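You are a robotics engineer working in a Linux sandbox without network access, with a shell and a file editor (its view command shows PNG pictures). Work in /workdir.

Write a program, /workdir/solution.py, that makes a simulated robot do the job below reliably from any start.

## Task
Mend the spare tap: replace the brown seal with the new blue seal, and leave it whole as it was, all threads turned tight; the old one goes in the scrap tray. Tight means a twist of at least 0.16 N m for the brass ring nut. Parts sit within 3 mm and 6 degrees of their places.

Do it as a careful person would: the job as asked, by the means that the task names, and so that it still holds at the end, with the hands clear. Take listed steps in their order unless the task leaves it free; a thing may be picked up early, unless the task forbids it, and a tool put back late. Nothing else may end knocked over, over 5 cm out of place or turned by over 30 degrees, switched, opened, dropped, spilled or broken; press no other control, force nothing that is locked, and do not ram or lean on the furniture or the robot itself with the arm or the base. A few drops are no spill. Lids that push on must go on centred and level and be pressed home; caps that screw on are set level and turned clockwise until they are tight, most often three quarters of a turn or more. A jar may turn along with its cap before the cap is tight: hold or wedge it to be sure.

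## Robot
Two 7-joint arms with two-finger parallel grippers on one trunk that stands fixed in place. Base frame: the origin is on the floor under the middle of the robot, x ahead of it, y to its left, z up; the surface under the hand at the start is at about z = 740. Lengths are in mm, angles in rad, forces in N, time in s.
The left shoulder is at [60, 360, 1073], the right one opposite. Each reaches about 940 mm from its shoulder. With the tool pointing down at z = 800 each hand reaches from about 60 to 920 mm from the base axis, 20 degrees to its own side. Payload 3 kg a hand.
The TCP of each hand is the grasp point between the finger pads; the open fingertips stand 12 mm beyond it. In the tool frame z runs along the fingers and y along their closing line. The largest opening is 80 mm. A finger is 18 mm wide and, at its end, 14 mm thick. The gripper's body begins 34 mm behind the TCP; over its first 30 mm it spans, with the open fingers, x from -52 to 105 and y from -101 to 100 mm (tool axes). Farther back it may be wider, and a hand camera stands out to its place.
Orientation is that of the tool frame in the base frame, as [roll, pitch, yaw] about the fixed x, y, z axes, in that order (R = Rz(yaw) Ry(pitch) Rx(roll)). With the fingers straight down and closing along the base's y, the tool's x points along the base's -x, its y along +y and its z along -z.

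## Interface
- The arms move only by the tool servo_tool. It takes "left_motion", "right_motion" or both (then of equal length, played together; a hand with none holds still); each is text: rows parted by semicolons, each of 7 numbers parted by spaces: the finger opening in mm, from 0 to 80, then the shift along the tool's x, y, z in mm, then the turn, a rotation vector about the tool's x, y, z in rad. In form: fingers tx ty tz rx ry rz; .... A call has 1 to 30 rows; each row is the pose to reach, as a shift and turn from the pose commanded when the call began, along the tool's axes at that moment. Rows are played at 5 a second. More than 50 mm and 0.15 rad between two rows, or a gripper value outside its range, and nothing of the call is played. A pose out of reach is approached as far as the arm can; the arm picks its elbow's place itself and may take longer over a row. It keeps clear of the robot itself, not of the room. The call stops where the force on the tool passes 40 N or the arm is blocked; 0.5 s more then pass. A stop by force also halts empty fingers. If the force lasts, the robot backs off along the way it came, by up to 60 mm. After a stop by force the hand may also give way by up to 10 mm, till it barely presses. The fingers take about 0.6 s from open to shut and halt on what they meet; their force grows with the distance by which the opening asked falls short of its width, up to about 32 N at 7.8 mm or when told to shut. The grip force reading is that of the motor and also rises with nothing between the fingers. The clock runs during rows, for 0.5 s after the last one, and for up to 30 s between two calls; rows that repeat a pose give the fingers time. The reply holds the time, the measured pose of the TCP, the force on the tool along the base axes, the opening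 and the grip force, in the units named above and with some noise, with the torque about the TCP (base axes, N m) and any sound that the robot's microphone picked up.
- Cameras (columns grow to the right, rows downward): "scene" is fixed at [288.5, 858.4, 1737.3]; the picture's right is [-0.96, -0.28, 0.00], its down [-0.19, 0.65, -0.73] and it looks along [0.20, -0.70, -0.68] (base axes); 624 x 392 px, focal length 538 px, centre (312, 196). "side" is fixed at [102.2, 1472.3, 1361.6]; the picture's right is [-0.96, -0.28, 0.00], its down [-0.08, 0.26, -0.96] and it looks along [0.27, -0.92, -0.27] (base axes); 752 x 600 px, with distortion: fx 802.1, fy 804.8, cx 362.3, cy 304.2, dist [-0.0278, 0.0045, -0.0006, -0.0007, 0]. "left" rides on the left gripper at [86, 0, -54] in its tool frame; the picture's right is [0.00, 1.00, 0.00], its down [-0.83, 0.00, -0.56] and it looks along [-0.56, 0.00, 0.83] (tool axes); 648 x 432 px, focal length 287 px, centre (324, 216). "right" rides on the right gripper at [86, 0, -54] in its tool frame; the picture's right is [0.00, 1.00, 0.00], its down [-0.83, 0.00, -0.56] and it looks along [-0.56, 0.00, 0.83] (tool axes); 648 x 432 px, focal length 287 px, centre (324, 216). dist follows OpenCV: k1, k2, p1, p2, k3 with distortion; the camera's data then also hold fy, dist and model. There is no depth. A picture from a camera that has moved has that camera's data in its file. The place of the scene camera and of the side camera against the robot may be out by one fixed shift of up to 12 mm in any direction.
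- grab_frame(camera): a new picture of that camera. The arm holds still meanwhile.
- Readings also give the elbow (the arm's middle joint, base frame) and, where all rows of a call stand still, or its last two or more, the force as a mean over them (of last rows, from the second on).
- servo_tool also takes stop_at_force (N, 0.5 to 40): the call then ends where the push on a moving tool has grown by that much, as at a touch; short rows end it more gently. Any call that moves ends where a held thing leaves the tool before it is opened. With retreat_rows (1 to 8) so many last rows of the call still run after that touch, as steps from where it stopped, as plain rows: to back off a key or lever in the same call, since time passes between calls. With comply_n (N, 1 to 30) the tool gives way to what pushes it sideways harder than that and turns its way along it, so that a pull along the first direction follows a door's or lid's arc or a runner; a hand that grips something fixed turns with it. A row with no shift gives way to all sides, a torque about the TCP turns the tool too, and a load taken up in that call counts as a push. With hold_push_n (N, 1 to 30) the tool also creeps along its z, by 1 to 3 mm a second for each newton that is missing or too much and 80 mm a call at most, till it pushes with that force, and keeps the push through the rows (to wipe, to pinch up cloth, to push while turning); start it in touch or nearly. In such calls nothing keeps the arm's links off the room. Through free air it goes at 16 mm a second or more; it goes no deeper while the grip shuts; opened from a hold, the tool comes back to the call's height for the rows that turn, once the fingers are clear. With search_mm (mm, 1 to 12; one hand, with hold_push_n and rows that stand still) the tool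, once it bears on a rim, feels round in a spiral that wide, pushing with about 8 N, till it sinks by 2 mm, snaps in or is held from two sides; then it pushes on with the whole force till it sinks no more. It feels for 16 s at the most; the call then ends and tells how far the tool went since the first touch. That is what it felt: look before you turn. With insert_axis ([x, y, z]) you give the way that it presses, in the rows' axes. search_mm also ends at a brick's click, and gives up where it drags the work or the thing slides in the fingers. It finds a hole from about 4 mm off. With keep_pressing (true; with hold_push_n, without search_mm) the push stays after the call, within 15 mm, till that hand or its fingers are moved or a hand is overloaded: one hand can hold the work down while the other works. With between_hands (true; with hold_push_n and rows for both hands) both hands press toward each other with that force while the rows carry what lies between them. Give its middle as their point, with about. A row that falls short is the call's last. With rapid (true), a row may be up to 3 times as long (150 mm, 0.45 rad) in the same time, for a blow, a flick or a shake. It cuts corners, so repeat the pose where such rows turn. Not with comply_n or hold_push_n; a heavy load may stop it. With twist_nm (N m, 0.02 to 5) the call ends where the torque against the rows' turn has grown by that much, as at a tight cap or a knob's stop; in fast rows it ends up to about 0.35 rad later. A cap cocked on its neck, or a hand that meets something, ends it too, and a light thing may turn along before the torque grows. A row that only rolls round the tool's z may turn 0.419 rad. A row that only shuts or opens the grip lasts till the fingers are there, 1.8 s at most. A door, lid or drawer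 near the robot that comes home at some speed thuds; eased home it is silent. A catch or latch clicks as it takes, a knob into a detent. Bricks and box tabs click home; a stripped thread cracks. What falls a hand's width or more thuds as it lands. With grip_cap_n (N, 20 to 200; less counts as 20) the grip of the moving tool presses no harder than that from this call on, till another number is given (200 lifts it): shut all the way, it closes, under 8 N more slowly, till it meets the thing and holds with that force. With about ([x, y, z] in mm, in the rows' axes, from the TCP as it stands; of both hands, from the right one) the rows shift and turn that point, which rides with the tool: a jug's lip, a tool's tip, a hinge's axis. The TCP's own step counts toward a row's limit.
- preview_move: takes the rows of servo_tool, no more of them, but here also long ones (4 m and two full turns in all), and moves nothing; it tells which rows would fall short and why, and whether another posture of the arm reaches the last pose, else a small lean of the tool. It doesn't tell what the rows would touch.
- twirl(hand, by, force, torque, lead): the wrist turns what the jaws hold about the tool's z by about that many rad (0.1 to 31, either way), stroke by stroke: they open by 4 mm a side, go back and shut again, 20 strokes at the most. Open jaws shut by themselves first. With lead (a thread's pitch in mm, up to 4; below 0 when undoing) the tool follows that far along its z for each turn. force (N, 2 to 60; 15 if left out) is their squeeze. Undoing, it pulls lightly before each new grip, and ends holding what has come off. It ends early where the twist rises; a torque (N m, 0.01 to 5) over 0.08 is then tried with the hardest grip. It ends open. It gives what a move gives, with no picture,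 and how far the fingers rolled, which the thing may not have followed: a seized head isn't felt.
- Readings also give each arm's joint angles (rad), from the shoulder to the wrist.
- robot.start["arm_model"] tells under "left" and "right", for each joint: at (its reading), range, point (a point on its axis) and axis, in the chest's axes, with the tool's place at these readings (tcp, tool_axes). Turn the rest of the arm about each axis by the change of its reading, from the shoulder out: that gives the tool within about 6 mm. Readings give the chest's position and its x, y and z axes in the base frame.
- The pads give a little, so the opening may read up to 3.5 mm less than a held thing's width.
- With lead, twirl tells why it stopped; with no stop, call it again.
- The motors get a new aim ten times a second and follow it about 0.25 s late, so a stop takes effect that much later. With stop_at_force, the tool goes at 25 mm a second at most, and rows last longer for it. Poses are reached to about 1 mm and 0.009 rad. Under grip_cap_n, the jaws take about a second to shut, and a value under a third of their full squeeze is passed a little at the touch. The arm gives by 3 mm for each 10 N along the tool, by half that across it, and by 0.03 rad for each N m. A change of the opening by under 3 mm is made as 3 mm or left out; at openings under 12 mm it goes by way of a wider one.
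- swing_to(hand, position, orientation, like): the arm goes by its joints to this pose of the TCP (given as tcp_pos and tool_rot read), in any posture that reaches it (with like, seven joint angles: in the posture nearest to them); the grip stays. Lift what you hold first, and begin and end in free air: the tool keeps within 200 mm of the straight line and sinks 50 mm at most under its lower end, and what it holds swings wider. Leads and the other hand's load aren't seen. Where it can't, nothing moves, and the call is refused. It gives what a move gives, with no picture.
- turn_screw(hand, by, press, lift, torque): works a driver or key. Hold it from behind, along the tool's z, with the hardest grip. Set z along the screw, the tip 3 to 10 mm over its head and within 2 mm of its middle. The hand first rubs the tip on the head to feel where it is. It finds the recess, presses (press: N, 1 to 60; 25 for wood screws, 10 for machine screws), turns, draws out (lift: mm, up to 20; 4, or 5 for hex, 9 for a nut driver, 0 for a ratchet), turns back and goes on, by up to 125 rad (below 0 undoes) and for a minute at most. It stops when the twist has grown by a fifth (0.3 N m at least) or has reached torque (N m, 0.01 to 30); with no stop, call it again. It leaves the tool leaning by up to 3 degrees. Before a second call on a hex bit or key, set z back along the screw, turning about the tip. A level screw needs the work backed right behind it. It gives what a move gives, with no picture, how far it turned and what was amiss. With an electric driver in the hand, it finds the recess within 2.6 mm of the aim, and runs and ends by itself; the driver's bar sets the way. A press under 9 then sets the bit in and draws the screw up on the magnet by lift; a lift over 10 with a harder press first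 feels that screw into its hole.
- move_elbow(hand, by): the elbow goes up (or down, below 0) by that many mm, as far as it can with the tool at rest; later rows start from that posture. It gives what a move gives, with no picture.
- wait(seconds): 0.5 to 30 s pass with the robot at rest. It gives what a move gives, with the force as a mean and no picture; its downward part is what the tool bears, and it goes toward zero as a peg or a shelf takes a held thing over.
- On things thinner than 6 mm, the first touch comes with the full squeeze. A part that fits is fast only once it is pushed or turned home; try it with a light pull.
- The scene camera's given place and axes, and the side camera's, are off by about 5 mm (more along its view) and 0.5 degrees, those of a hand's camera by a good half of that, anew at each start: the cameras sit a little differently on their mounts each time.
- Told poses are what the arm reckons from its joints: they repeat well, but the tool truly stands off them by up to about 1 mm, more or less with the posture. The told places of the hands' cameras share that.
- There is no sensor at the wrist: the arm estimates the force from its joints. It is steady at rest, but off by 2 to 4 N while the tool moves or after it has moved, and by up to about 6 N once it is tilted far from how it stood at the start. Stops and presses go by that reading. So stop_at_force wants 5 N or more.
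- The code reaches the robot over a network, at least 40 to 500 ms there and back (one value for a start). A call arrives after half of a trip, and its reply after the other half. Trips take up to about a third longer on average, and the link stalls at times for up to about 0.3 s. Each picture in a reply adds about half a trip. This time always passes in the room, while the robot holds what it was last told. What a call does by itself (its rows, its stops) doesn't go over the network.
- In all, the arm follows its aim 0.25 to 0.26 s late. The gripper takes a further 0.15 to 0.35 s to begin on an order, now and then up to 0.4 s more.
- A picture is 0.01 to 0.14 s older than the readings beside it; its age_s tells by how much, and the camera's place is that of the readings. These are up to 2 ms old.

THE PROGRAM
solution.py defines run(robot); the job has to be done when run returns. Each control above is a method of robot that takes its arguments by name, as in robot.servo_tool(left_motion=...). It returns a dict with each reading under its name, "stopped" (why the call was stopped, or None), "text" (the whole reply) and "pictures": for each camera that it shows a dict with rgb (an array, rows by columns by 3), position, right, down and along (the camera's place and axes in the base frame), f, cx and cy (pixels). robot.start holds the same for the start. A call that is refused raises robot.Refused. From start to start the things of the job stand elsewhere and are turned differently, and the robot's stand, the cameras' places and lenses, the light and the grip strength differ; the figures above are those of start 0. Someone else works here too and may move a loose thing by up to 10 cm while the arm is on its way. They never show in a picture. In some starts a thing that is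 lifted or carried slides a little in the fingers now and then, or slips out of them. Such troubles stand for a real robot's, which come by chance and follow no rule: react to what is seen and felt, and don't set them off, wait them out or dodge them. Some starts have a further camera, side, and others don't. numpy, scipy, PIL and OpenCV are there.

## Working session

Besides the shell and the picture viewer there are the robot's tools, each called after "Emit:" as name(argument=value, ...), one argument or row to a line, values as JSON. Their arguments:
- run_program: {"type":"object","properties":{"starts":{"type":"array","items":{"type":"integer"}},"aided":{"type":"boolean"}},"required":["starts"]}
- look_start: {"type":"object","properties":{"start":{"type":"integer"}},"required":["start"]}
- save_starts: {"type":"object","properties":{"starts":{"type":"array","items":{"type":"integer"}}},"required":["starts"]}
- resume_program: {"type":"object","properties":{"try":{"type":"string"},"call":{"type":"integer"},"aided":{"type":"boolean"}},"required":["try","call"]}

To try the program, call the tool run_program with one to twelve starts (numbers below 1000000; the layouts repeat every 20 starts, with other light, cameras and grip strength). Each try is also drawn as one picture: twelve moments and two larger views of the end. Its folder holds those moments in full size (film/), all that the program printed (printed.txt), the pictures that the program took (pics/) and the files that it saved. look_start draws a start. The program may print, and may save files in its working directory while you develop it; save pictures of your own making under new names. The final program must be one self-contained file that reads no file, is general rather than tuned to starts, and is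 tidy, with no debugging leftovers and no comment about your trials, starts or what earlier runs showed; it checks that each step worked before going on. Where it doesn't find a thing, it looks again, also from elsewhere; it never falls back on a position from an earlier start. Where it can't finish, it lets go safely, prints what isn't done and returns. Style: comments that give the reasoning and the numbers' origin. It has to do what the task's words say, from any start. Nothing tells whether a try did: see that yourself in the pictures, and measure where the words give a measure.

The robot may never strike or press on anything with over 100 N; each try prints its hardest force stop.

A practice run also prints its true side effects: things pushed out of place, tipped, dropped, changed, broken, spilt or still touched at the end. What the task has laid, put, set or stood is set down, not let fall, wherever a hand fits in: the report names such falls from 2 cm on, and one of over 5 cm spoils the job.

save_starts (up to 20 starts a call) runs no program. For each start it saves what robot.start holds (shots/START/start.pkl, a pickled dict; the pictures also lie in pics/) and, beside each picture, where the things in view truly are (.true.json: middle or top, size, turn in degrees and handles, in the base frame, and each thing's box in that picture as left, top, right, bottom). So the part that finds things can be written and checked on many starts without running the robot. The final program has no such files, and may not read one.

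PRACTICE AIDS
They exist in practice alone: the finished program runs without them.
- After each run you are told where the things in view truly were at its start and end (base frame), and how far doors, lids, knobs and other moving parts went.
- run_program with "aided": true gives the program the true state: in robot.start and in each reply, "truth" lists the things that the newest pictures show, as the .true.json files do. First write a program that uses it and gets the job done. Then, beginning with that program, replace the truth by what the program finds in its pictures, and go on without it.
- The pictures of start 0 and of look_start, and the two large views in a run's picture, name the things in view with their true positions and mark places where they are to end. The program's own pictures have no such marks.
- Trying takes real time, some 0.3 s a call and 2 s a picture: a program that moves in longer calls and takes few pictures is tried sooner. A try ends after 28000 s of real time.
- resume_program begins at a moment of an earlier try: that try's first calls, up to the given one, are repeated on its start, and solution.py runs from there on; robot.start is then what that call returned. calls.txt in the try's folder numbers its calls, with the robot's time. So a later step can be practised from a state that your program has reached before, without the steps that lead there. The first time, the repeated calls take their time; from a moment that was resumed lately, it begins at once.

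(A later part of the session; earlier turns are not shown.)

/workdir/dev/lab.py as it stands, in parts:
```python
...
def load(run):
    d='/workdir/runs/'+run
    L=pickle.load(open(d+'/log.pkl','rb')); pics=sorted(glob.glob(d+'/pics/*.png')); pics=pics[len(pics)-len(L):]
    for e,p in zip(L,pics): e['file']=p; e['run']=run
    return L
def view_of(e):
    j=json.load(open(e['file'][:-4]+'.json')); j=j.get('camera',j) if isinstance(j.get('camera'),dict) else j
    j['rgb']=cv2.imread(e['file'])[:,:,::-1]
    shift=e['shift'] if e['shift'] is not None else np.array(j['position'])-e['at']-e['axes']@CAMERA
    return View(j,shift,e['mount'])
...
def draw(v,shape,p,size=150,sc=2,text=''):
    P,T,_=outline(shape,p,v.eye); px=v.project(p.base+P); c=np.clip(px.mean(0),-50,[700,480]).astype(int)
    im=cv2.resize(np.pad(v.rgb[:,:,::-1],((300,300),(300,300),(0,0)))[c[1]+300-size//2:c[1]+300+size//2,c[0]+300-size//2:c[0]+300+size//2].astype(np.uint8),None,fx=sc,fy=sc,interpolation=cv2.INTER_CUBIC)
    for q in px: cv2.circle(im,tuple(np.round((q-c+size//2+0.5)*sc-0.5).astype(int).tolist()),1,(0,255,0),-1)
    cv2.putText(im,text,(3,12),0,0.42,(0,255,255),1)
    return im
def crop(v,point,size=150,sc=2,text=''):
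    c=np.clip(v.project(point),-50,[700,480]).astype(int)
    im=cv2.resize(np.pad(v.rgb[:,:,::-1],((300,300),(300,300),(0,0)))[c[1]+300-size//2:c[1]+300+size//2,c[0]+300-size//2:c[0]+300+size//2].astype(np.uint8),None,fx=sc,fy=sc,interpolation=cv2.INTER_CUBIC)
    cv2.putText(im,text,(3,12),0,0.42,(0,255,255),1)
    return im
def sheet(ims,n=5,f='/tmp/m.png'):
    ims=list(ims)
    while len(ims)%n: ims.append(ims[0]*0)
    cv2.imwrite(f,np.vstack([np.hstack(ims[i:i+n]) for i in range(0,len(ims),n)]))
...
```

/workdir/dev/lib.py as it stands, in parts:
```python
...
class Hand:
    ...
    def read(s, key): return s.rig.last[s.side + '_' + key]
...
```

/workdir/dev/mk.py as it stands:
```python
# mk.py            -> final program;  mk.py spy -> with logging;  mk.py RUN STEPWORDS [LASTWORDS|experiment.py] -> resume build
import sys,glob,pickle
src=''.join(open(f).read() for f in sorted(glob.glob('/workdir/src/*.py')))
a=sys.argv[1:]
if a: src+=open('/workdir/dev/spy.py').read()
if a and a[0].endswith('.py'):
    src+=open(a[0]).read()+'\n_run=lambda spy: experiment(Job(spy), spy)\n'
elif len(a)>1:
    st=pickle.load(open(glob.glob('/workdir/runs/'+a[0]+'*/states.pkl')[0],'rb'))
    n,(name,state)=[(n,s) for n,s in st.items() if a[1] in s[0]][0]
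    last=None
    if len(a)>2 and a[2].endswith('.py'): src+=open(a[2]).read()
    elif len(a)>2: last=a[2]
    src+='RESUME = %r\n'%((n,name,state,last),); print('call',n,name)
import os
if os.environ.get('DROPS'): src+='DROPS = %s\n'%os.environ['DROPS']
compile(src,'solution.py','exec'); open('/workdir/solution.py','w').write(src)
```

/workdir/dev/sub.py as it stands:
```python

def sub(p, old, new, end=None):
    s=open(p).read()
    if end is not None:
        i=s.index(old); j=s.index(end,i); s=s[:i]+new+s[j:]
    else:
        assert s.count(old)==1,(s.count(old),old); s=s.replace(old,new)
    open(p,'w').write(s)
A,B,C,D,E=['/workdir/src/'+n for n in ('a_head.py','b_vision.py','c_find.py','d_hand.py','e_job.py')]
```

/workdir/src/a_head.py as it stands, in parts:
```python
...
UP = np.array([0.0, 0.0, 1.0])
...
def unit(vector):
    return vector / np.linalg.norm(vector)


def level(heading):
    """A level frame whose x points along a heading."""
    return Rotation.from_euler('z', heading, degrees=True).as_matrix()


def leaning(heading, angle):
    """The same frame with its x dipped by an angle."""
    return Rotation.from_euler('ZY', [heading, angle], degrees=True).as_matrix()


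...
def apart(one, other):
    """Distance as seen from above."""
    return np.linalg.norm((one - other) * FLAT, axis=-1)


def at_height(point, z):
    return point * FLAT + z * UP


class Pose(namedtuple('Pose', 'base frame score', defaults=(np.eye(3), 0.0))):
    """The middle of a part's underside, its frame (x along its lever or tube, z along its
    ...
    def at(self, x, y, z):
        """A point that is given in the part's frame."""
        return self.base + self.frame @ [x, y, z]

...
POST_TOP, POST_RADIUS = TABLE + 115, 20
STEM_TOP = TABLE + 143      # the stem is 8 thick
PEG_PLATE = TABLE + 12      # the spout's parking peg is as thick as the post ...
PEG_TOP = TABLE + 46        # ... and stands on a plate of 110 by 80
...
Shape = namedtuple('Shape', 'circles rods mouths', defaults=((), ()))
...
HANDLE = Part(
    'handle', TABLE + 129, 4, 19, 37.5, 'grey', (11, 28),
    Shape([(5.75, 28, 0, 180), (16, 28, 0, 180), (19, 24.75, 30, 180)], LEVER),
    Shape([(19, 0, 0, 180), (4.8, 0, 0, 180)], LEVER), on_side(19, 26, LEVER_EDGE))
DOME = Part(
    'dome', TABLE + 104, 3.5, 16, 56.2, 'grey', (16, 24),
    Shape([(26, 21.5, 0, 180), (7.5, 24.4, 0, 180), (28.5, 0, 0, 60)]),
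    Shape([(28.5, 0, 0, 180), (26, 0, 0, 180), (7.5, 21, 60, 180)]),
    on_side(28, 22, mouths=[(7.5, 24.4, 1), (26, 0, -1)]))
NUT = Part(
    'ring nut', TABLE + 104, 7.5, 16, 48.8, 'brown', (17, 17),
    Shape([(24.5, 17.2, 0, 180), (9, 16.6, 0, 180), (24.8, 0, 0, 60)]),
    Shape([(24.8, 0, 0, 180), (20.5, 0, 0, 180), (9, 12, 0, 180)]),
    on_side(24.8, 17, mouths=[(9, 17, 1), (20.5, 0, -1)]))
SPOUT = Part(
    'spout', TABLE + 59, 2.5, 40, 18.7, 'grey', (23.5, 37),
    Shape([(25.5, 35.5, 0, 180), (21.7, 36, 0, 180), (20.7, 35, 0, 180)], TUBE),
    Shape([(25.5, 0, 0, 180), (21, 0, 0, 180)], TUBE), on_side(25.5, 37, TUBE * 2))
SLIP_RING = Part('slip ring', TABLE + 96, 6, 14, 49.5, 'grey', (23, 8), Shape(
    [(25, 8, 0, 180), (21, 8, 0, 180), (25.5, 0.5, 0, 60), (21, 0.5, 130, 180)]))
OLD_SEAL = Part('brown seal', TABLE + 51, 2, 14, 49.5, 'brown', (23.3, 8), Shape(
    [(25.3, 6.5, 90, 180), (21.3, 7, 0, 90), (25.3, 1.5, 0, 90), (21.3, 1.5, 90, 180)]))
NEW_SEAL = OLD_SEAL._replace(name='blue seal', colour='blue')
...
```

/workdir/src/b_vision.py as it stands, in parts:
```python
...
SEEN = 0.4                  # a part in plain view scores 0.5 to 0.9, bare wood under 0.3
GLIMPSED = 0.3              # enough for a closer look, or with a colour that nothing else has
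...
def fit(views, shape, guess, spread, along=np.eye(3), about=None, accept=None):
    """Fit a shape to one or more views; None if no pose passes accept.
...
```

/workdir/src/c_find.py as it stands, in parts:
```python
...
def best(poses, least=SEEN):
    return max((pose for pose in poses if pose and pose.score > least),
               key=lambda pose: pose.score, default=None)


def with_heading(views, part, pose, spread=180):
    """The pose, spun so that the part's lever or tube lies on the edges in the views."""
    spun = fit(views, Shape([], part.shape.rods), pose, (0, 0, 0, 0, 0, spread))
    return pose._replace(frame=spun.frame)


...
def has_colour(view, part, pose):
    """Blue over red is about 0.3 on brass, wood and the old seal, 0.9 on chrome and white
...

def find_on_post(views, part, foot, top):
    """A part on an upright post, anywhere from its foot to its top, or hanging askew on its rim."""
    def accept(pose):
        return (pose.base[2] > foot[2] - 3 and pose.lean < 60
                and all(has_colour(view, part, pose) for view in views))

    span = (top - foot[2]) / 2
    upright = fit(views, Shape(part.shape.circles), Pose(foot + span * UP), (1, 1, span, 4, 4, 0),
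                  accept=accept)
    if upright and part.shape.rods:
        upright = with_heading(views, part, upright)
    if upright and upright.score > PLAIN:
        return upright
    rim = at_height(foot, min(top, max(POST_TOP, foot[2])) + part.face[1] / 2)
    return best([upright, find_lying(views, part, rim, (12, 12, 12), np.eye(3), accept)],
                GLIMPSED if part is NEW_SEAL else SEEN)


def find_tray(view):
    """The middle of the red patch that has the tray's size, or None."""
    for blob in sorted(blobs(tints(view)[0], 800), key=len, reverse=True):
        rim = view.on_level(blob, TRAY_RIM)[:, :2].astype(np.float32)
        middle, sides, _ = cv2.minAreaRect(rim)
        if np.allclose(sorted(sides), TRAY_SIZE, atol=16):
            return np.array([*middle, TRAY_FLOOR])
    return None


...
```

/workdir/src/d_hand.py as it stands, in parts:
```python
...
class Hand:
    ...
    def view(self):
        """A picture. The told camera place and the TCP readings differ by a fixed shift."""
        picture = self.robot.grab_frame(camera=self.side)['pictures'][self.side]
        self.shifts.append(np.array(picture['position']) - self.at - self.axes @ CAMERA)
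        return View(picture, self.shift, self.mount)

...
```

```bash
cd /workdir && cat > /tmp/ed.py <<'EOF'
exec(open('dev/sub.py').read())
sub(C,'''    span = (top - foot[2]) / 2
    upright = fit(views, Shape(part.shape.circles), Pose(foot + span * UP), (1, 1, span, 4, 4, 0),
                  accept=accept)
    if upright and part.shape.rods:
        upright = with_heading(views, part, upright)
''','''    for view in views:
        view.post = at_height(foot, min(top, POST_TOP))
    span = (top - foot[2]) / 2
    upright = fit(views, Shape(part.shape.circles), Pose(foot + span * UP), (1, 1, span, 4, 4, 0),
                  accept=accept)
    if upright and part.shape.rods:
        upright = fit(views, part.shape, with_heading(views, part, upright), (1, 1, 3, 3, 3, 3))
''')
EOF
python /tmp/ed.py; cat > dev/h2.py <<'EOF'
exec(open('/workdir/dev/lab.py').read())
P={p.name:p for p in (HANDLE,DOME,NUT,SLIP_RING,SPOUT,OLD_SEAL,NEW_SEAL)}
cases=pickle.load(open('/tmp/posts.pkl','rb'))
want=[('062_start0',201),('062_start0',213),('062_start1',131),('062_start1',145),('062_start1',248),('062_start1',260),('065_start3',521),('065_start3',541),('065_start3',577),('065_start5',174),('065_start5',202),('065_start5',240),('065_start5',261),('065_start2',144),('065_start3',44),('065_start5',401),('062_start0',305),('065_start4',135),('062_start1',274)]
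ims=[]
for run,a,b,name,t in cases:
    if (run,a['n']) not in want: continue
    views=[view_of(a),view_of(b)]; part=P[name]; t0=time.time()
    foot,top=at_height(a['tap'],part.seat),STEM_TOP
    if (run,a['n']) in [('062_start0',305),('065_start4',135)]:
        st=pickle.load(open('/workdir/runs/'+run+'/states.pkl','rb')); peg=np.array(list(st.values())[-1][1]['peg'][0]); foot,top=at_height(peg,PEG_PLATE),PEG_TOP
    p=find_on_post(views,part,foot,top)
    c=p and p.at(*{'handle': [37.2, 0, 18.3], 'spout': [78, 0, 41.5]}.get(part.name, [0, 0, part.face[1] / 2]))
    print(run,a['n'],name,np.round(np.array(t['centre'])-a['tap']),t['tilt'],'->',p and ('err %s lean %.0f score %.2f'%(c-t['centre'],p.lean,p.score)),'%.0fs'%(time.time()-t0))
    for v in views: ims.append(draw(v,part.shape,p,120,1.75,'%s %d'%(run,a['n'])) if p else crop(v,at_height(foot,top-30),120,1.75,'none %s %d'%(run,a['n'])))
sheet(ims,8)
EOF
python dev/h2.py
```

```text
Still running in the background as job /tmp/bash_jobs.1000/f15632db7238 (pid 9595).
```

View /tmp/m.png

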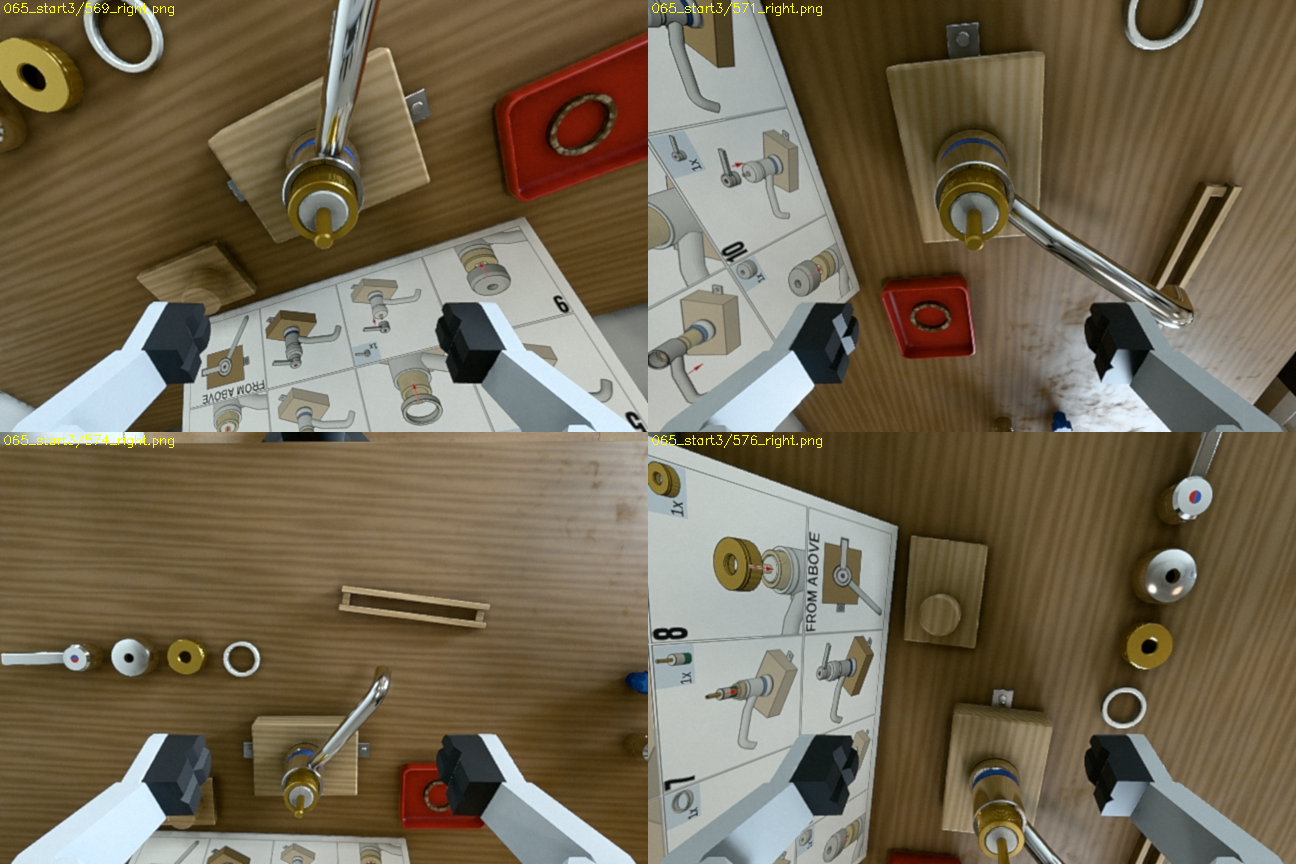

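```bash
cat /tmp/bash_jobs.1000/f15632db7238/stdout /tmp/bash_jobs.1000/f15632db7238/stderr
```

```text
062_start0 201 blue seal [  0.   1. 853.] 21 -> err [0.1 1.1 1. ] lean 11 score 0.67 1s
062_start0 213 blue seal [  0.   2. 853.] 23 -> err [0.2 0.5 2. ] lean 21 score 0.80 21s
062_start0 305 spout [   2. -204.  798.] 4 -> err [1.6 0.2 0.3] lean 3 score 0.66 0s
062_start1 131 slip ring [  8.   3. 853.] 37 -> err [-0.5  1.2  1.3] lean 38 score 0.60 24s
062_start1 145 slip ring [  6.   8. 853.] 38 -> err [-1.  -0.3  1.4] lean 39 score 0.66 25s
062_start1 248 blue seal [-11.   3. 854.] 32 -> err [ 1.2  0.5 -1.6] lean 32 score 0.76 20s
062_start1 260 blue seal [-13.   3. 855.] 24 -> err [ 2.2  1.  -6.1] lean 2 score 0.61 1s
062_start1 274 blue seal [-103.   34.  744.] 0 -> None 20s
065_start2 144 dome [-26. -51. 787.] 0 -> None 53s
065_start3 44 handle [-117. -155.  755.] 90 -> err [124.1 180.  130.7] lean 49 score 0.46 60s
065_start3 521 spout [-67.  43. 838.] 3 -> err [ 1.2 -0.4  1.1] lean 2 score 0.51 137s
065_start3 541 spout [-67.  43. 838.] 3 -> err [  59.7 -132.8   78.8] lean 48 score 0.55 130s
065_start3 577 spout [-67.  43. 838.] 3 -> err [0.9 0.4 0.7] lean 2 score 0.52 125s
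065_start4 135 spout [ -67. -247.  765.] 17 -> None 131s
065_start5 174 ring nut [ -0.   0. 857.] 0 -> err [0.2 0.3 0.3] lean 2 score 0.63 0s
065_start5 202 ring nut [-105. -142.  748.] 0 -> None 54s
065_start5 240 slip ring [ -0.   0. 840.] 2 -> err [-0.1  0.4  0.5] lean 3 score 0.66 0s
065_start5 261 slip ring [ -0.   0. 840.] 2 -> err [-0.1  0.1  1. ] lean 4 score 0.66 0s
065_start5 401 spout [-99. -93. 758.] 90 -> err [ 97.9 157.9 155.7] lean 48 score 0.50 143s
```

View /tmp/m.png

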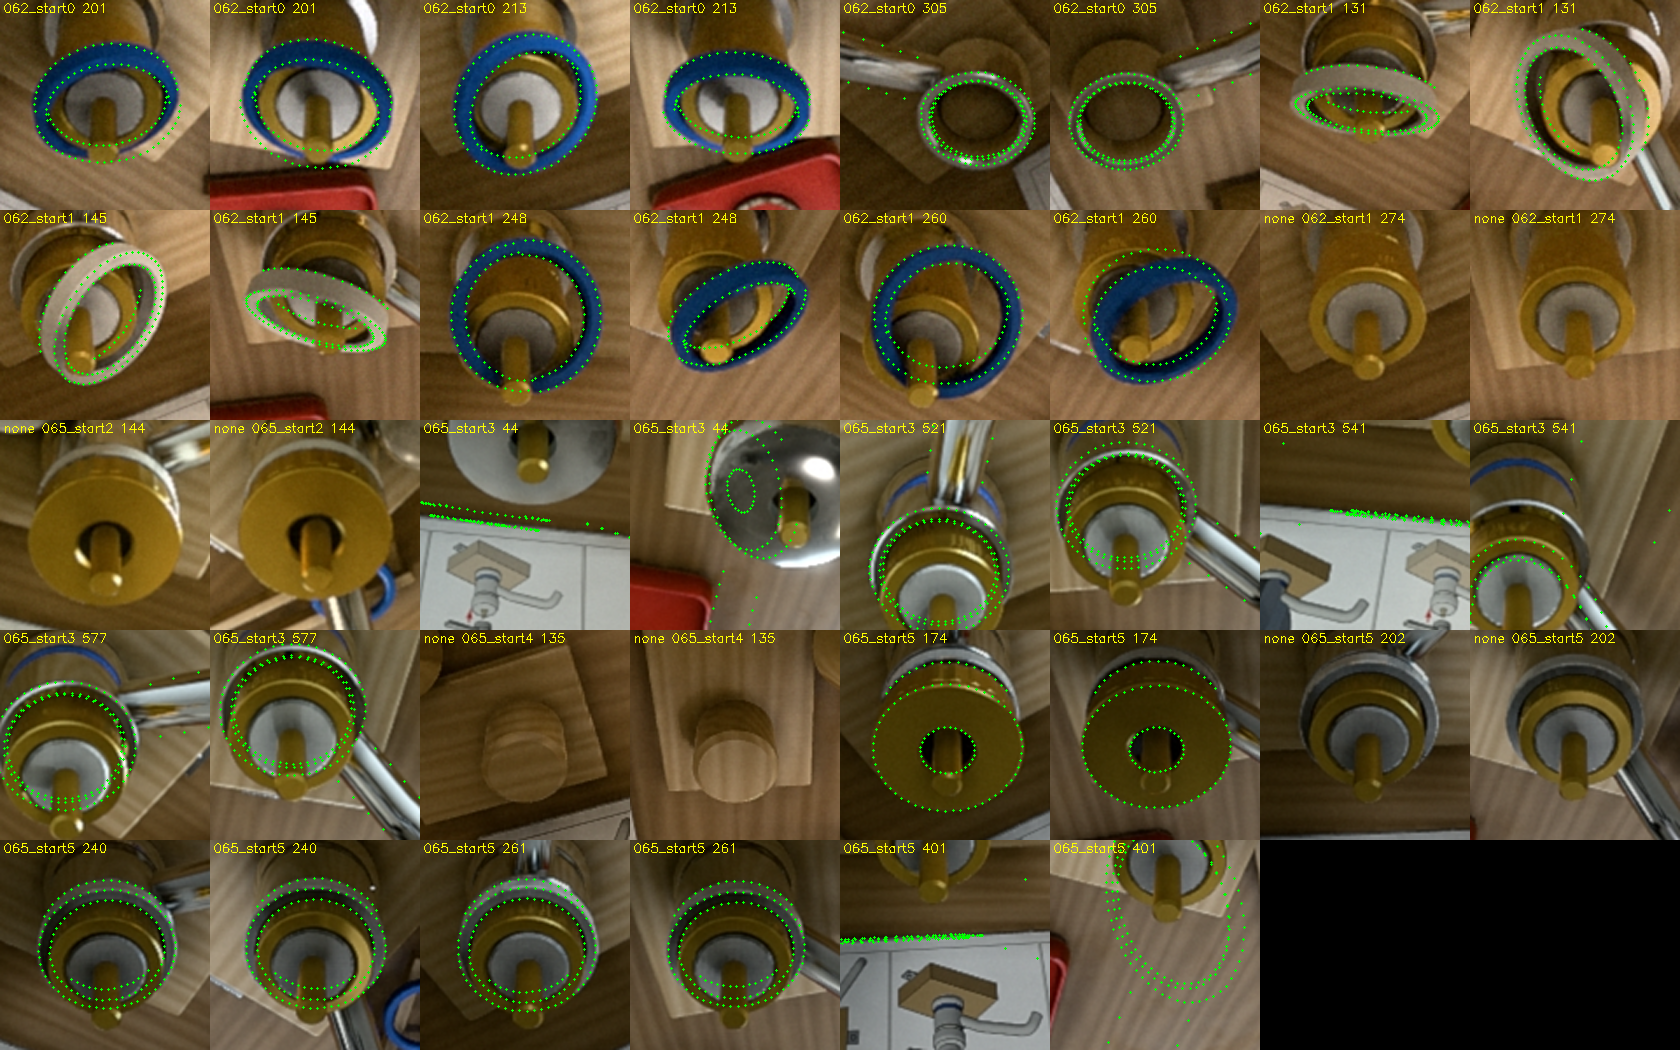

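```bash
cd /workdir && cat > /tmp/ed.py <<'EOF'
exec(open('dev/sub.py').read())
sub(C,'def find_on_post(','''def find_on_post(views, part, foot, top):
    """A part on an upright post, anywhere from its foot to its top, or hanging askew on its rim."""
    def accept(pose):
        return (apart(pose.at(0, 0, part.face[1] / 2), foot) < POST_RADIUS - 2 and pose.lean < 55
                and pose.base[2] > foot[2] - 3
                and all(has_colour(view, part, pose) for view in views))

    rim = at_height(foot, min(top, POST_TOP))
    for view in views:
        view.post = rim
    circles, span = Shape(part.shape.circles), (top - foot[2]) / 2
    poses = [fit(views, circles, Pose(foot + span * UP), (1, 1, span, 4, 4, 0), accept=accept)]
    poses += [fit(views, circles, Pose(np.maximum(rim, foot) + 3 * UP, leaning(heading, 28)),
                  (12, 12, 12, 16, 16, 0), about=level(heading), accept=accept)
              for heading in range(0, 360, 45)]
    if part.shape.rods:
        poses = [fit(views, part.shape, with_heading(views, part, pose), (1, 1, 3, 3, 3, 3),
                     accept=accept) for pose in poses if pose]
    return best(poses, GLIMPSED if part is NEW_SEAL else SEEN)


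''','def find_tray(')
EOF
python /tmp/ed.py; timeout 570 python dev/h2.py
```

```text
062_start0 201 blue seal [  0.   1. 853.] 21 -> err [-0.1  0.1  0.7] lean 19 score 0.81 12s
062_start0 213 blue seal [  0.   2. 853.] 23 -> err [0.3 0.3 1.7] lean 21 score 0.80 13s
062_start0 305 spout [   2. -204.  798.] 4 -> err [1.6 0.2 0.3] lean 3 score 0.66 17s
062_start1 131 slip ring [  8.   3. 853.] 37 -> err [0.  1.  0.2] lean 39 score 0.61 13s
062_start1 145 slip ring [  6.   8. 853.] 38 -> err [-0.3  0.2  1.4] lean 37 score 0.65 13s
062_start1 248 blue seal [-11.   3. 854.] 32 -> err [ 0.   0.5 -0.1] lean 32 score 0.72 9s
062_start1 260 blue seal [-13.   3. 855.] 24 -> err [ 0.3 -0.5 -0.2] lean 27 score 0.72 8s
062_start1 274 blue seal [-103.   34.  744.] 0 -> None 11s
065_start2 144 dome [-26. -51. 787.] 0 -> None 8s
065_start3 44 handle [-117. -155.  755.] 90 -> None 11s
065_start3 521 spout [-67.  43. 838.] 3 -> err [ 1.2 -0.4  1.1] lean 2 score 0.51 13s
065_start3 541 spout [-67.  43. 838.] 3 -> err [ 0.4  0.7 -0.3] lean 3 score 0.52 13s
065_start3 577 spout [-67.  43. 838.] 3 -> err [0.9 0.4 0.7] lean 2 score 0.52 13s
065_start4 135 spout [ -67. -247.  765.] 17 -> None 9s
065_start5 174 ring nut [ -0.   0. 857.] 0 -> err [ 0.3 -0.1 -0.1] lean 3 score 0.64 5s
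065_start5 202 ring nut [-105. -142.  748.] 0 -> None 5s
065_start5 240 slip ring [ -0.   0. 840.] 2 -> err [-0.1  0.4  0.5] lean 3 score 0.66 7s
065_start5 261 slip ring [ -0.   0. 840.] 2 -> err [-0.1  0.1  1. ] lean 4 score 0.66 8s
065_start5 401 spout [-99. -93. 758.] 90 -> err [ 94.4 156.4 158.9] lean 48 score 0.54 12s
```

```bash
cd /workdir && cat > /tmp/ed.py <<'EOF'
exec(open('dev/sub.py').read())
sub(C,'''        return (apart(pose.at(0, 0, part.face[1] / 2), foot) < POST_RADIUS - 2 and pose.lean < 55
                and pose.base[2] > foot[2] - 3
                and all(has_colour(view, part, pose) for view in views))
''','''        # Seen edge-on, a circle would fit any straight line.
        return (apart(pose.at(0, 0, part.face[1] / 2), foot) < POST_RADIUS - 2
                and pose.base[2] > foot[2] - 3
                and all(unit(view.eye - pose.base) @ pose.axis > 0.25
                        and has_colour(view, part, pose) for view in views))
''')
EOF
python /tmp/ed.py; timeout 570 python dev/h2.py | tail -9; python dev/mk.py spy
```

```text
065_start3 521 spout [-67.  43. 838.] 3 -> err [ 1.2 -0.4  1.1] lean 2 score 0.51 11s
065_start3 541 spout [-67.  43. 838.] 3 -> err [ 0.4  0.7 -0.3] lean 3 score 0.52 10s
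065_start3 577 spout [-67.  43. 838.] 3 -> err [0.9 0.4 0.7] lean 2 score 0.52 12s
065_start4 135 spout [ -67. -247.  765.] 17 -> None 10s
065_start5 174 ring nut [ -0.   0. 857.] 0 -> err [ 0.3 -0.1 -0.1] lean 3 score 0.64 5s
065_start5 202 ring nut [-105. -142.  748.] 0 -> None 5s
065_start5 240 slip ring [ -0.   0. 840.] 2 -> err [-0.1  0.4  0.5] lean 3 score 0.66 8s
065_start5 261 slip ring [ -0.   0. 840.] 2 -> err [-0.1  0.1  1. ] lean 4 score 0.66 8s
065_start5 401 spout [-99. -93. 758.] 90 -> None 10s
```

Emit:
run_program(
  starts=[31,32,33,34,35,36,37,38],
  aided=true,
)

```text
start 31: the program ran to its end; ended at 680 s after 294 calls; force stops 0; side effects: none; picture: runs/066_start31/film.png
truly, at the start (base frame, mm): foot gasket middle [735.0, -200.0, 777.0], turned -90.0 degrees; foot flange middle [735.0, -200.0, 785.0], turned -90.0 degrees; blue seal middle [547.0, -148.0, 756.0], turned -93.0 degrees; swivel spout middle [671.0, -155.0, 839.0], turned 145.0 degrees; slip ring middle [735.0, -199.0, 840.0], turned -90.0 degrees; dome cover middle [735.0, -200.0, 856.0], turned -90.0 degrees; chrome handle middle [735.0, -237.0, 887.0], turned -90.0 degrees; brown seal middle [735.0, -200.0, 795.0], turned -90.0 degrees; scrap top [805.0, 10.0, 744.0], turned -90.0 degrees; clear housing middle [615.0, 380.0, 804.0], turned -90.0 degrees; swan neck spout middle [725.0, 280.0, 810.0], turned -90.0 degrees; blue knob middle [625.0, 290.0, 753.0], turned -90.0 degrees; clear housing middle [715.0, 380.0, 804.0], turned -90.0 degrees; clear housing middle [815.0, 380.0, 804.0], turned -90.0 degrees; ring rest middle [551.0, -78.0, 746.0], turned -93.0 degrees; scrap tray middle [805.0, 10.0, 751.0], turned -90.0 degrees
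truly, at the end (base frame, mm): foot gasket middle [735.0, -200.0, 777.0], turned -90.0 degrees; foot flange middle [735.0, -200.0, 785.0], turned -90.0 degrees; blue seal middle [735.0, -200.0, 795.0], turned 78.0 degrees; swivel spout middle [671.0, -155.0, 839.0], turned 145.0 degrees; slip ring middle [736.0, -200.0, 839.0], turned -104.0 degrees; dome cover middle [735.0, -200.0, 856.0], turned -90.0 degrees; chrome handle middle [735.0, -237.0, 887.0], turned -90.0 degrees; brown seal middle [802.0, 12.0, 748.0], turned -93.0 degrees; scrap top [805.0, 10.0, 744.0], turned -90.0 degrees; ring rest middle [555.0, -78.0, 746.0], turned -92.0 degrees; clear housing middle [615.0, 380.0, 804.0], turned -90.0 degrees; scrap tray middle [805.0, 10.0, 751.0], turned -90.0 degrees; clear housing middle [715.0, 380.0, 804.0], turned -90.0 degrees; leaflet middle [974.0, -191.0, 873.0], turned -91.0 degrees; blue knob middle [625.0, 290.0, 753.0], turned -90.0 degrees; swan neck spout middle [725.0, 280.0, 810.0], turned -90.0 degrees
  @174 blue seal at [-188.   52.  752.] err [ 0.9 -0.8  0. ] lean 0/0 head 0/-93 score 0.85
The tap is mended.
t=680 calls=294

start 32: the program ran to its end; ended at 888 s after 385 calls; force stops 0; side effects: none; picture: runs/066_start32/film.png
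truly, at the start (base frame, mm): foot gasket middle [685.0, -100.0, 777.0], turned -90.0 degrees; foot flange middle [685.0, -100.0, 785.0], turned -90.0 degrees; blue seal middle [541.0, 83.0, 756.0], turned -100.0 degrees; swivel spout middle [621.0, -55.0, 839.0], turned 145.0 degrees; slip ring middle [685.0, -99.0, 840.0], turned -90.0 degrees; dome cover middle [685.0, -100.0, 856.0], turned -90.0 degrees; chrome handle middle [685.0, -137.0, 887.0], turned -90.0 degrees; brown seal middle [685.0, -100.0, 795.0], turned -90.0 degrees; scrap top [755.0, 110.0, 744.0], turned -90.0 degrees; ring rest middle [553.0, 152.0, 746.0], turned -100.0 degrees; blue knob middle [575.0, 390.0, 753.0], turned -90.0 degrees; swan neck spout middle [675.0, 380.0, 810.0], turned -90.0 degrees; scrap tray middle [755.0, 110.0, 751.0], turned -90.0 degrees; clear housing middle [565.0, 480.0, 804.0], turned -90.0 degrees; clear housing middle [665.0, 480.0, 804.0], turned -90.0 degrees
truly, at the end (base frame, mm): foot gasket middle [685.0, -100.0, 777.0], turned -90.0 degrees; foot flange middle [685.0, -100.0, 785.0], turned -90.0 degrees; blue seal middle [685.0, -99.0, 795.0], turned -169.0 degrees; swivel spout middle [621.0, -54.0, 839.0], turned 145.0 degrees; slip ring middle [685.0, -99.0, 839.0], turned 32.0 degrees; valve cartridge middle [685.0, -100.0, 853.0], turned -91.0 degrees; dome cover middle [685.0, -100.0, 856.0], turned 45.0 degrees; chrome handle middle [686.0, -137.0, 887.0], turned -90.0 degrees; brown seal middle [754.0, 113.0, 748.0], turned -94.0 degrees; scrap top [755.0, 110.0, 744.0], turned -90.0 degrees; ring rest middle [553.0, 151.0, 746.0], turned -100.0 degrees; clear housing middle [565.0, 480.0, 804.0], turned -90.0 degrees; scrap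 tray middle [755.0, 110.0, 751.0], turned -90.0 degrees; clear housing middle [665.0, 480.0, 804.0], turned -90.0 degrees; blue knob middle [575.0, 390.0, 753.0], turned -90.0 degrees; swan neck spout middle [675.0, 380.0, 810.0], turned -90.0 degrees
Trying to put the brown seal in the scrap tray: the brown seal slipped out of the fingers.
  @172 brown seal at [ -0.  -3. 848.] err [ 1.3  1.4 -1.7] lean 44/44 head -90/-81 score 0.60
  @206 brown seal at [-247.   65.  739.] err [ 4.  -3.8 -1. ] lean 20/0 head 35/-99 score 0.48
Trying to put the brown seal in the scrap tray: the fingers closed to 0, which is not the brown seal.
  @238 brown seal at [-155.   92.  740.] err [ 3.4 -3.   0. ] lean 0/0 head -0/-94 score 0.46
  @265 blue seal at [-144.  183.  752.] err [ 0.8 -0.2  0. ] lean 0/0 head 0/-100 score 0.85
The tap is mended.
t=888 calls=385

start 33: the program ran to its end; ended at 666 s after 288 calls; force stops 0; side effects: none; picture: runs/066_start33/film.png
truly, at the start (base frame, mm): foot gasket middle [685.0, -100.0, 777.0], turned -90.0 degrees; foot flange middle [685.0, -100.0, 785.0], turned -90.0 degrees; blue seal middle [630.0, 128.0, 756.0], turned -103.0 degrees; swivel spout middle [621.0, -55.0, 839.0], turned 145.0 degrees; slip ring middle [685.0, -99.0, 840.0], turned -90.0 degrees; dome cover middle [685.0, -100.0, 856.0], turned -90.0 degrees; chrome handle middle [685.0, -137.0, 887.0], turned -90.0 degrees; brown seal middle [685.0, -100.0, 795.0], turned -90.0 degrees; scrap top [755.0, 110.0, 744.0], turned -90.0 degrees; ring rest middle [645.0, 196.0, 746.0], turned -103.0 degrees; swan neck spout middle [675.0, 380.0, 810.0], turned -90.0 degrees
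truly, at the end (base frame, mm): foot gasket middle [685.0, -100.0, 777.0], turned -90.0 degrees; foot flange middle [685.0, -100.0, 785.0], turned -90.0 degrees; blue seal middle [685.0, -100.0, 795.0], turned 81.0 degrees; swivel spout middle [621.0, -55.0, 839.0], turned 145.0 degrees; slip ring middle [685.0, -100.0, 839.0], turned -147.0 degrees; dome cover middle [685.0, -100.0, 856.0], turned -90.0 degrees; chrome handle middle [685.0, -137.0, 887.0], turned -90.0 degrees; brown seal middle [752.0, 113.0, 748.0], turned -87.0 degrees; scrap top [755.0, 110.0, 744.0], turned -90.0 degrees; clear housing middle [565.0, 480.0, 804.0], turned -90.0 degrees; scrap tray middle [755.0, 110.0, 751.0], turned -90.0 degrees; ring rest middle [647.0, 196.0, 746.0], turned -102.0 degrees; clear housing middle [665.0, 480.0, 804.0], turned -90.0 degrees; blue knob middle [575.0, 390.0, 753.0], turned -90.0 degrees; swan neck spout middle [675.0, 380.0, 810.0], turned -90.0 degrees; leaflet middle [922.0, -86.0, 873.0], turned -90.0 degrees
  @174 blue seal at [-56. 228. 752.] err [-1.   0.6  0. ] lean 0/0 head -0/-103 score 0.81
The tap is mended.
t=666 calls=288

start 34: the program ran to its end; ended at 653 s after 326 calls; force stops 0; side effects: none; picture: runs/066_start34/film.png
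truly, at the start (base frame, mm): foot gasket middle [685.0, -100.0, 777.0], turned -90.0 degrees; foot flange middle [685.0, -100.0, 785.0], turned -90.0 degrees; blue seal middle [531.0, -57.0, 756.0], turned -83.0 degrees; swivel spout middle [621.0, -55.0, 839.0], turned 145.0 degrees; slip ring middle [685.0, -99.0, 840.0], turned -90.0 degrees; dome cover middle [685.0, -100.0, 856.0], turned -90.0 degrees; chrome handle middle [685.0, -137.0, 887.0], turned -90.0 degrees; brown seal middle [685.0, -100.0, 795.0], turned -90.0 degrees; scrap top [755.0, 110.0, 744.0], turned -90.0 degrees; ring rest middle [522.0, 12.0, 746.0], turned -83.0 degrees; swan neck spout middle [675.0, 380.0, 810.0], turned -90.0 degrees; blue knob middle [575.0, 390.0, 753.0], turned -90.0 degrees; scrap tray middle [755.0, 110.0, 751.0], turned -90.0 degrees; clear housing middle [565.0, 480.0, 804.0], turned -90.0 degrees; clear housing middle [665.0, 480.0, 804.0], turned -90.0 degrees
truly, at the end (base frame, mm): foot gasket middle [685.0, -100.0, 777.0], turned -90.0 degrees; foot flange middle [686.0, -100.0, 785.0], turned -90.0 degrees; blue seal middle [685.0, -100.0, 795.0], turned 97.0 degrees; swivel spout middle [621.0, -55.0, 839.0], turned 145.0 degrees; slip ring middle [685.0, -100.0, 839.0], turned -93.0 degrees; dome cover middle [685.0, -100.0, 856.0], turned -31.0 degrees; chrome handle middle [685.0, -137.0, 887.0], turned -91.0 degrees; brown seal middle [753.0, 114.0, 748.0], turned -88.0 degrees; scrap top [756.0, 110.0, 744.0], turned -90.0 degrees; ring rest middle [522.0, 12.0, 746.0], turned -83.0 degrees; scrap tray middle [756.0, 110.0, 751.0], turned -90.0 degrees; swan neck spout middle [675.0, 380.0, 810.0], turned -90.0 degrees; leaflet middle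 [923.0, -105.0, 873.0], turned -91.0 degrees
  @176 blue seal at [-155.   43.  752.] err [-0.6  0.5  0. ] lean 0/0 head -0/-83 score 0.85
Trying to put on the dome: the dome slipped out of the fingers.
  @273 dome at [-126. -245.  740.] err [0.6 0.3 0. ] lean 0/0 head 0/-146 score 0.71
Trying to put on the handle: the handle is no longer where it was.
  @303 handle at [-224. -331.  740.] err [-0.4  0.   0.3] lean 0/0 head -105/-105 score 0.63
The tap is mended.
t=653 calls=326

start 35: the program ran to its end; ended at 1781 s after 627 calls; force stops 1, the hardest at 40 N; side effects: none; picture: runs/066_start35/film.png
truly, at the start (base frame, mm): foot gasket middle [685.0, -100.0, 777.0], turned -90.0 degrees; foot flange middle [685.0, -100.0, 785.0], turned -90.0 degrees; blue seal middle [483.0, -70.0, 756.0], turned -110.0 degrees; swivel spout middle [621.0, -55.0, 839.0], turned 145.0 degrees; slip ring middle [685.0, -100.0, 840.0], turned -90.0 degrees; dome cover middle [685.0, -100.0, 856.0], turned -90.0 degrees; chrome handle middle [685.0, -137.0, 887.0], turned -90.0 degrees; brown seal middle [685.0, -100.0, 795.0], turned -90.0 degrees; scrap top [755.0, 110.0, 744.0], turned -90.0 degrees; swan neck spout middle [675.0, 379.0, 810.0], turned -90.0 degrees; blue knob middle [575.0, 390.0, 753.0], turned -90.0 degrees; clear housing middle [565.0, 480.0, 804.0], turned -90.0 degrees; clear housing middle [665.0, 480.0, 804.0], turned -90.0 degrees; scrap tray middle [755.0, 110.0, 751.0], turned -90.0 degrees; clear housing middle [765.0, 480.0, 804.0], turned -90.0 degrees; ring rest middle [507.0, -4.0, 746.0], turned -110.0 degrees
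truly, at the end (base frame, mm): foot gasket middle [685.0, -100.0, 777.0], turned -90.0 degrees; foot flange middle [685.0, -100.0, 785.0], turned -90.0 degrees; blue seal middle [684.0, -100.0, 795.0], turned 149.0 degrees; swivel spout middle [621.0, -56.0, 839.0], turned 145.0 degrees; slip ring middle [685.0, -101.0, 839.0], turned 33.0 degrees; dome cover middle [685.0, -100.0, 856.0], turned 61.0 degrees; chrome handle middle [681.0, -137.0, 887.0], turned -96.0 degrees; brown seal middle [751.0, 105.0, 748.0], turned -11.0 degrees; scrap top [755.0, 110.0, 744.0], turned -90.0 degrees; ring rest middle [506.0, -5.0, 746.0], turned -110.0 degrees; clear housing middle [565.0, 480.0, 804.0], turned -90.0 degrees; scrap tray middle [755.0, 110.0, 751.0], turned -90.0 degrees; clear housing middle [665.0, 480.0, 804.0], turned -90.0 degrees; blue knob middle [575.0, 390.0, 753.0], turned -90.0 degrees; swan neck spout middle [675.0, 379.0, 810.0], turned -90.0 degrees; leaflet middle [929.0, -100.0, 873.0], turned -90.0 degrees
Trying to take off the handle: the handle slipped out of the fingers.
  @51 handle at [-122. -287.  740.] err [-0.9 -0.4  0.3] lean 0/0 head -94/-94 score 0.74
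Trying to put the brown seal in the scrap tray: the brown seal slipped out of the fingers.
  @200 brown seal at [  5.  -5. 850.] err [ 0.5 -0.3  1. ] lean 40/38 head -46/-93 score 0.53
  @233 brown seal at [-254.  124.  738.] err [-2.4 -1.4 -2.1] lean 17/0 head 3/33 score 0.52
Trying to put the brown seal in the scrap tray: the fingers closed to 0, which is not the brown seal.
  @262 brown seal at [-306.  176.  738.] err [ 2.2 -0.8 -2.5] lean 16/0 head 121/33 score 0.49
  @300 brown seal at [-250.  125.  739.] err [ 0.5 -4.6 -1.3] lean 16/0 head 4/-17 score 0.47
  @339 brown seal at [-254.  131.  740.] err [-0.5  0.6 -0.1] lean 16/0 head 116/0 score 0.46
  @377 brown seal at [-248.  128.  739.] err [-0.9 -0.9 -1.4] lean 19/0 head 145/3 score 0.46
  @415 brown seal at [-251.  127.  740.] err [-3.7 -2.9  0. ] lean 0/0 head -0/-11 score 0.46
  @443 blue seal at [-203.   30.  752.] err [-0.4  0.2  0. ] lean 0/0 head 0/-110 score 0.81
Trying to put on the blue seal: the blue seal slipped out of the fingers.
  @465 blue seal at [-194.   30.  752.] err [-0.2 -0.5  0. ] lean 0/0 head -0/-120 score 0.83
Trying to put on the blue seal: the blue seal slipped out of the fingers.
  @483 blue seal at [  3.  -3. 848.] err [-0.5  0.2 -0.6] lean 43/45 head -50/63 score 0.68
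  @505 blue seal at [-318. -268.  740.] err [-0.8  0.6  0. ] lean 0/0 head 0/-146 score 0.86
The tap is mended.
t=1780 calls=627

start 36: the program ran to its end; ended at 658 s after 291 calls; force stops 0; side effects: none; picture: runs/066_start36/film.png
truly, at the start (base frame, mm): foot gasket middle [685.0, -150.0, 777.0], turned -90.0 degrees; foot flange middle [685.0, -150.0, 785.0], turned -90.0 degrees; blue seal middle [501.0, -16.0, 756.0], turned -73.0 degrees; swivel spout middle [621.0, -105.0, 839.0], turned 145.0 degrees; slip ring middle [685.0, -150.0, 840.0], turned -90.0 degrees; dome cover middle [685.0, -150.0, 856.0], turned -90.0 degrees; chrome handle middle [685.0, -187.0, 887.0], turned -90.0 degrees; brown seal middle [685.0, -150.0, 795.0], turned -90.0 degrees; scrap top [755.0, 60.0, 744.0], turned -90.0 degrees; swan neck spout middle [675.0, 329.0, 810.0], turned -90.0 degrees; clear housing middle [565.0, 430.0, 804.0], turned -90.0 degrees; clear housing middle [665.0, 430.0, 804.0], turned -90.0 degrees; blue knob middle [575.0, 340.0, 753.0], turned -90.0 degrees; ring rest middle [480.0, 51.0, 746.0], turned -73.0 degrees
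truly, at the end (base frame, mm): foot gasket middle [685.0, -150.0, 777.0], turned -90.0 degrees; foot flange middle [685.0, -150.0, 785.0], turned -90.0 degrees; blue seal middle [685.0, -150.0, 795.0], turned 105.0 degrees; swivel spout middle [620.0, -105.0, 839.0], turned 145.0 degrees; slip ring middle [685.0, -150.0, 839.0], turned -103.0 degrees; dome cover middle [685.0, -150.0, 856.0], turned -90.0 degrees; chrome handle middle [685.0, -188.0, 887.0], turned -90.0 degrees; brown seal middle [756.0, 67.0, 748.0], turned -88.0 degrees; scrap top [755.0, 60.0, 744.0], turned -90.0 degrees; ring rest middle [484.0, 52.0, 746.0], turned -72.0 degrees; clear housing middle [565.0, 430.0, 804.0], turned -90.0 degrees; scrap tray middle [755.0, 60.0, 751.0], turned -90.0 degrees; clear housing middle [665.0, 430.0, 804.0], turned -90.0 degrees; blue knob middle [575.0, 340.0, 753.0], turned -90.0 degrees; swan neck spout middle [675.0, 329.0, 810.0], turned -90.0 degrees; leaflet middle [931.0, -166.0, 873.0], turned -90.0 degrees
  @176 blue seal at [-184.  135.  752.] err [-0.2  0.9  0. ] lean 0/0 head -0/-73 score 0.86
The tap is mended.
t=658 calls=291

start 37: the program ran to its end; ended at 833 s after 345 calls; force stops 0; side effects: none; picture: runs/066_start37/film.png
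truly, at the start (base frame, mm): foot gasket middle [685.0, -100.0, 777.0], turned -90.0 degrees; foot flange middle [685.0, -100.0, 785.0], turned -90.0 degrees; blue seal middle [493.0, 6.0, 756.0], turned -126.0 degrees; swivel spout middle [621.0, -55.0, 839.0], turned 145.0 degrees; slip ring middle [685.0, -99.0, 840.0], turned -90.0 degrees; dome cover middle [685.0, -100.0, 856.0], turned -90.0 degrees; chrome handle middle [685.0, -137.0, 887.0], turned -90.0 degrees; brown seal middle [685.0, -100.0, 795.0], turned -90.0 degrees; scrap top [755.0, 110.0, 744.0], turned -90.0 degrees; scrap tray middle [755.0, 110.0, 751.0], turned -90.0 degrees; ring rest middle [534.0, 62.0, 746.0], turned -126.0 degrees; swan neck spout middle [675.0, 380.0, 810.0], turned -90.0 degrees; blue knob middle [575.0, 390.0, 753.0], turned -90.0 degrees
truly, at the end (base frame, mm): foot gasket middle [685.0, -100.0, 777.0], turned -90.0 degrees; foot flange middle [685.0, -100.0, 785.0], turned -90.0 degrees; blue seal middle [686.0, -100.0, 795.0], turned 55.0 degrees; swivel spout middle [684.0, -411.0, 760.0], turned -161.0 degrees; slip ring middle [527.0, -193.0, 744.0], turned -138.0 degrees; valve cartridge middle [685.0, -100.0, 853.0], turned -90.0 degrees; brass ring nut middle [535.0, -271.0, 748.0], turned -103.0 degrees; dome cover middle [535.0, -344.0, 752.0], turned -144.0 degrees; chrome handle middle [535.0, -457.0, 758.0], turned -90.0 degrees; brown seal middle [756.0, 113.0, 748.0], turned -86.0 degrees; scrap top [755.0, 110.0, 744.0], turned -90.0 degrees; leaflet middle [920.0, -107.0, 873.0], turned -90.0 degrees; clear housing middle [565.0, 480.0, 804.0], turned -90.0 degrees; clear housing middle [665.0, 480.0, 804.0], turned -90.0 degrees; blue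 knob middle [575.0, 390.0, 753.0], turned -90.0 degrees; swan neck spout middle [675.0, 380.0, 810.0], turned -90.0 degrees
  @175 blue seal at [-192.  106.  752.] err [ 0.2 -0.4  0. ] lean 0/0 head 0/-126 score 0.84
Trying to put on the spout: the spout slipped out of the fingers.
  @229 spout at [  72. -287.  746.] err [114.9  97.4  10.6] lean 15/166 head 65/-161 score 0.73
Trying to put on the spout: the fingers closed to 0, which is not the spout.
  @247 spout at [  71. -287.  747.] err [105.9 101.2  12.3] lean 16/166 head 72/-161 score 0.76
Trying to put on the spout: the fingers closed to 0, which is not the spout.
  @266 spout at [  72. -287.  747.] err [102.2 102.3  13.8] lean 15/166 head 76/-161 score 0.77
Trying to put on the spout: the fingers closed to 0, which is not the spout.
  @284 spout at [  71. -287.  747.] err [105.8 101.4  13.5] lean 16/166 head 73/-161 score 0.74
Trying to put on the spout: the fingers closed to 0, which is not the spout.
  @302 spout at [  71. -287.  747.] err [105.1 101.7  12.8] lean 16/166 head 73/-161 score 0.76
Trying to put on the spout: the fingers closed to 0, which is not the spout.
  @320 spout at [  71. -287.  747.] err [100.8 103.   14.8] lean 16/166 head 77/-161 score 0.77
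Trying to put on the spout: the fingers closed to 0, which is not the spout.
  @337 spout at [  71. -287.  747.] err [101.7 102.3  14.3] lean 15/166 head 76/-161 score 0.75
Trying to put on the spout: the fingers closed to 0, which is not the spout.
Not done: put on the spout; put on the slip ring; put on the ring nut; put on the dome; put on the handle; swing the spout back.
t=833 calls=345

start 38: the program ran to its end; ended at 647 s after 304 calls; force stops 0; side effects: none; picture: runs/066_start38/film.png
truly, at the start (base frame, mm): foot gasket middle [735.0, -100.0, 777.0], turned -90.0 degrees; foot flange middle [735.0, -100.0, 785.0], turned -90.0 degrees; blue seal middle [586.0, -41.0, 756.0], turned -124.0 degrees; swivel spout middle [671.0, -55.0, 839.0], turned 145.0 degrees; slip ring middle [735.0, -99.0, 840.0], turned -90.0 degrees; dome cover middle [735.0, -100.0, 856.0], turned -90.0 degrees; chrome handle middle [735.0, -137.0, 887.0], turned -90.0 degrees; brown seal middle [735.0, -100.0, 795.0], turned -90.0 degrees; scrap top [805.0, 110.0, 744.0], turned -90.0 degrees; ring rest middle [625.0, 17.0, 746.0], turned -124.0 degrees; scrap tray middle [805.0, 110.0, 751.0], turned -90.0 degrees; swan neck spout middle [725.0, 380.0, 810.0], turned -90.0 degrees; blue knob middle [625.0, 390.0, 753.0], turned -90.0 degrees; clear housing middle [615.0, 480.0, 804.0], turned -90.0 degrees; clear housing middle [715.0, 480.0, 804.0], turned -90.0 degrees
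truly, at the end (base frame, mm): foot gasket middle [735.0, -100.0, 777.0], turned -90.0 degrees; foot flange middle [735.0, -100.0, 785.0], turned -90.0 degrees; blue seal middle [735.0, -99.0, 795.0], turned 55.0 degrees; swivel spout middle [671.0, -55.0, 839.0], turned 145.0 degrees; slip ring middle [735.0, -100.0, 839.0], turned -80.0 degrees; dome cover middle [735.0, -100.0, 856.0], turned -61.0 degrees; chrome handle middle [735.0, -137.0, 887.0], turned -90.0 degrees; brown seal middle [803.0, 116.0, 748.0], turned -88.0 degrees; scrap top [805.0, 110.0, 744.0], turned -90.0 degrees; ring rest middle [625.0, 17.0, 746.0], turned -124.0 degrees; scrap tray middle [805.0, 110.0, 751.0], turned -90.0 degrees; clear housing middle [615.0, 480.0, 804.0], turned -90.0 degrees; blue knob middle [625.0, 390.0, 753.0], turned -90.0 degrees; leaflet middle [983.0, -107.0, 873.0], turned -90.0 degrees; clear housing middle [715.0, 480.0, 804.0], turned -90.0 degrees; swan neck spout middle [725.0, 380.0, 810.0], turned -90.0 degrees
  @177 blue seal at [-148.   59.  752.] err [ 1.5 -0.7  0. ] lean 0/0 head -0/-124 score 0.85
Trying to put on the spout: the fingers closed to 0, which is not the spout.
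  @218 spout at [  82. -181.  758.] err [ 2.7 -0.9 -2.2] lean 3/4 head -161/-161 score 0.68
The tap is mended.
t=647 calls=304
```

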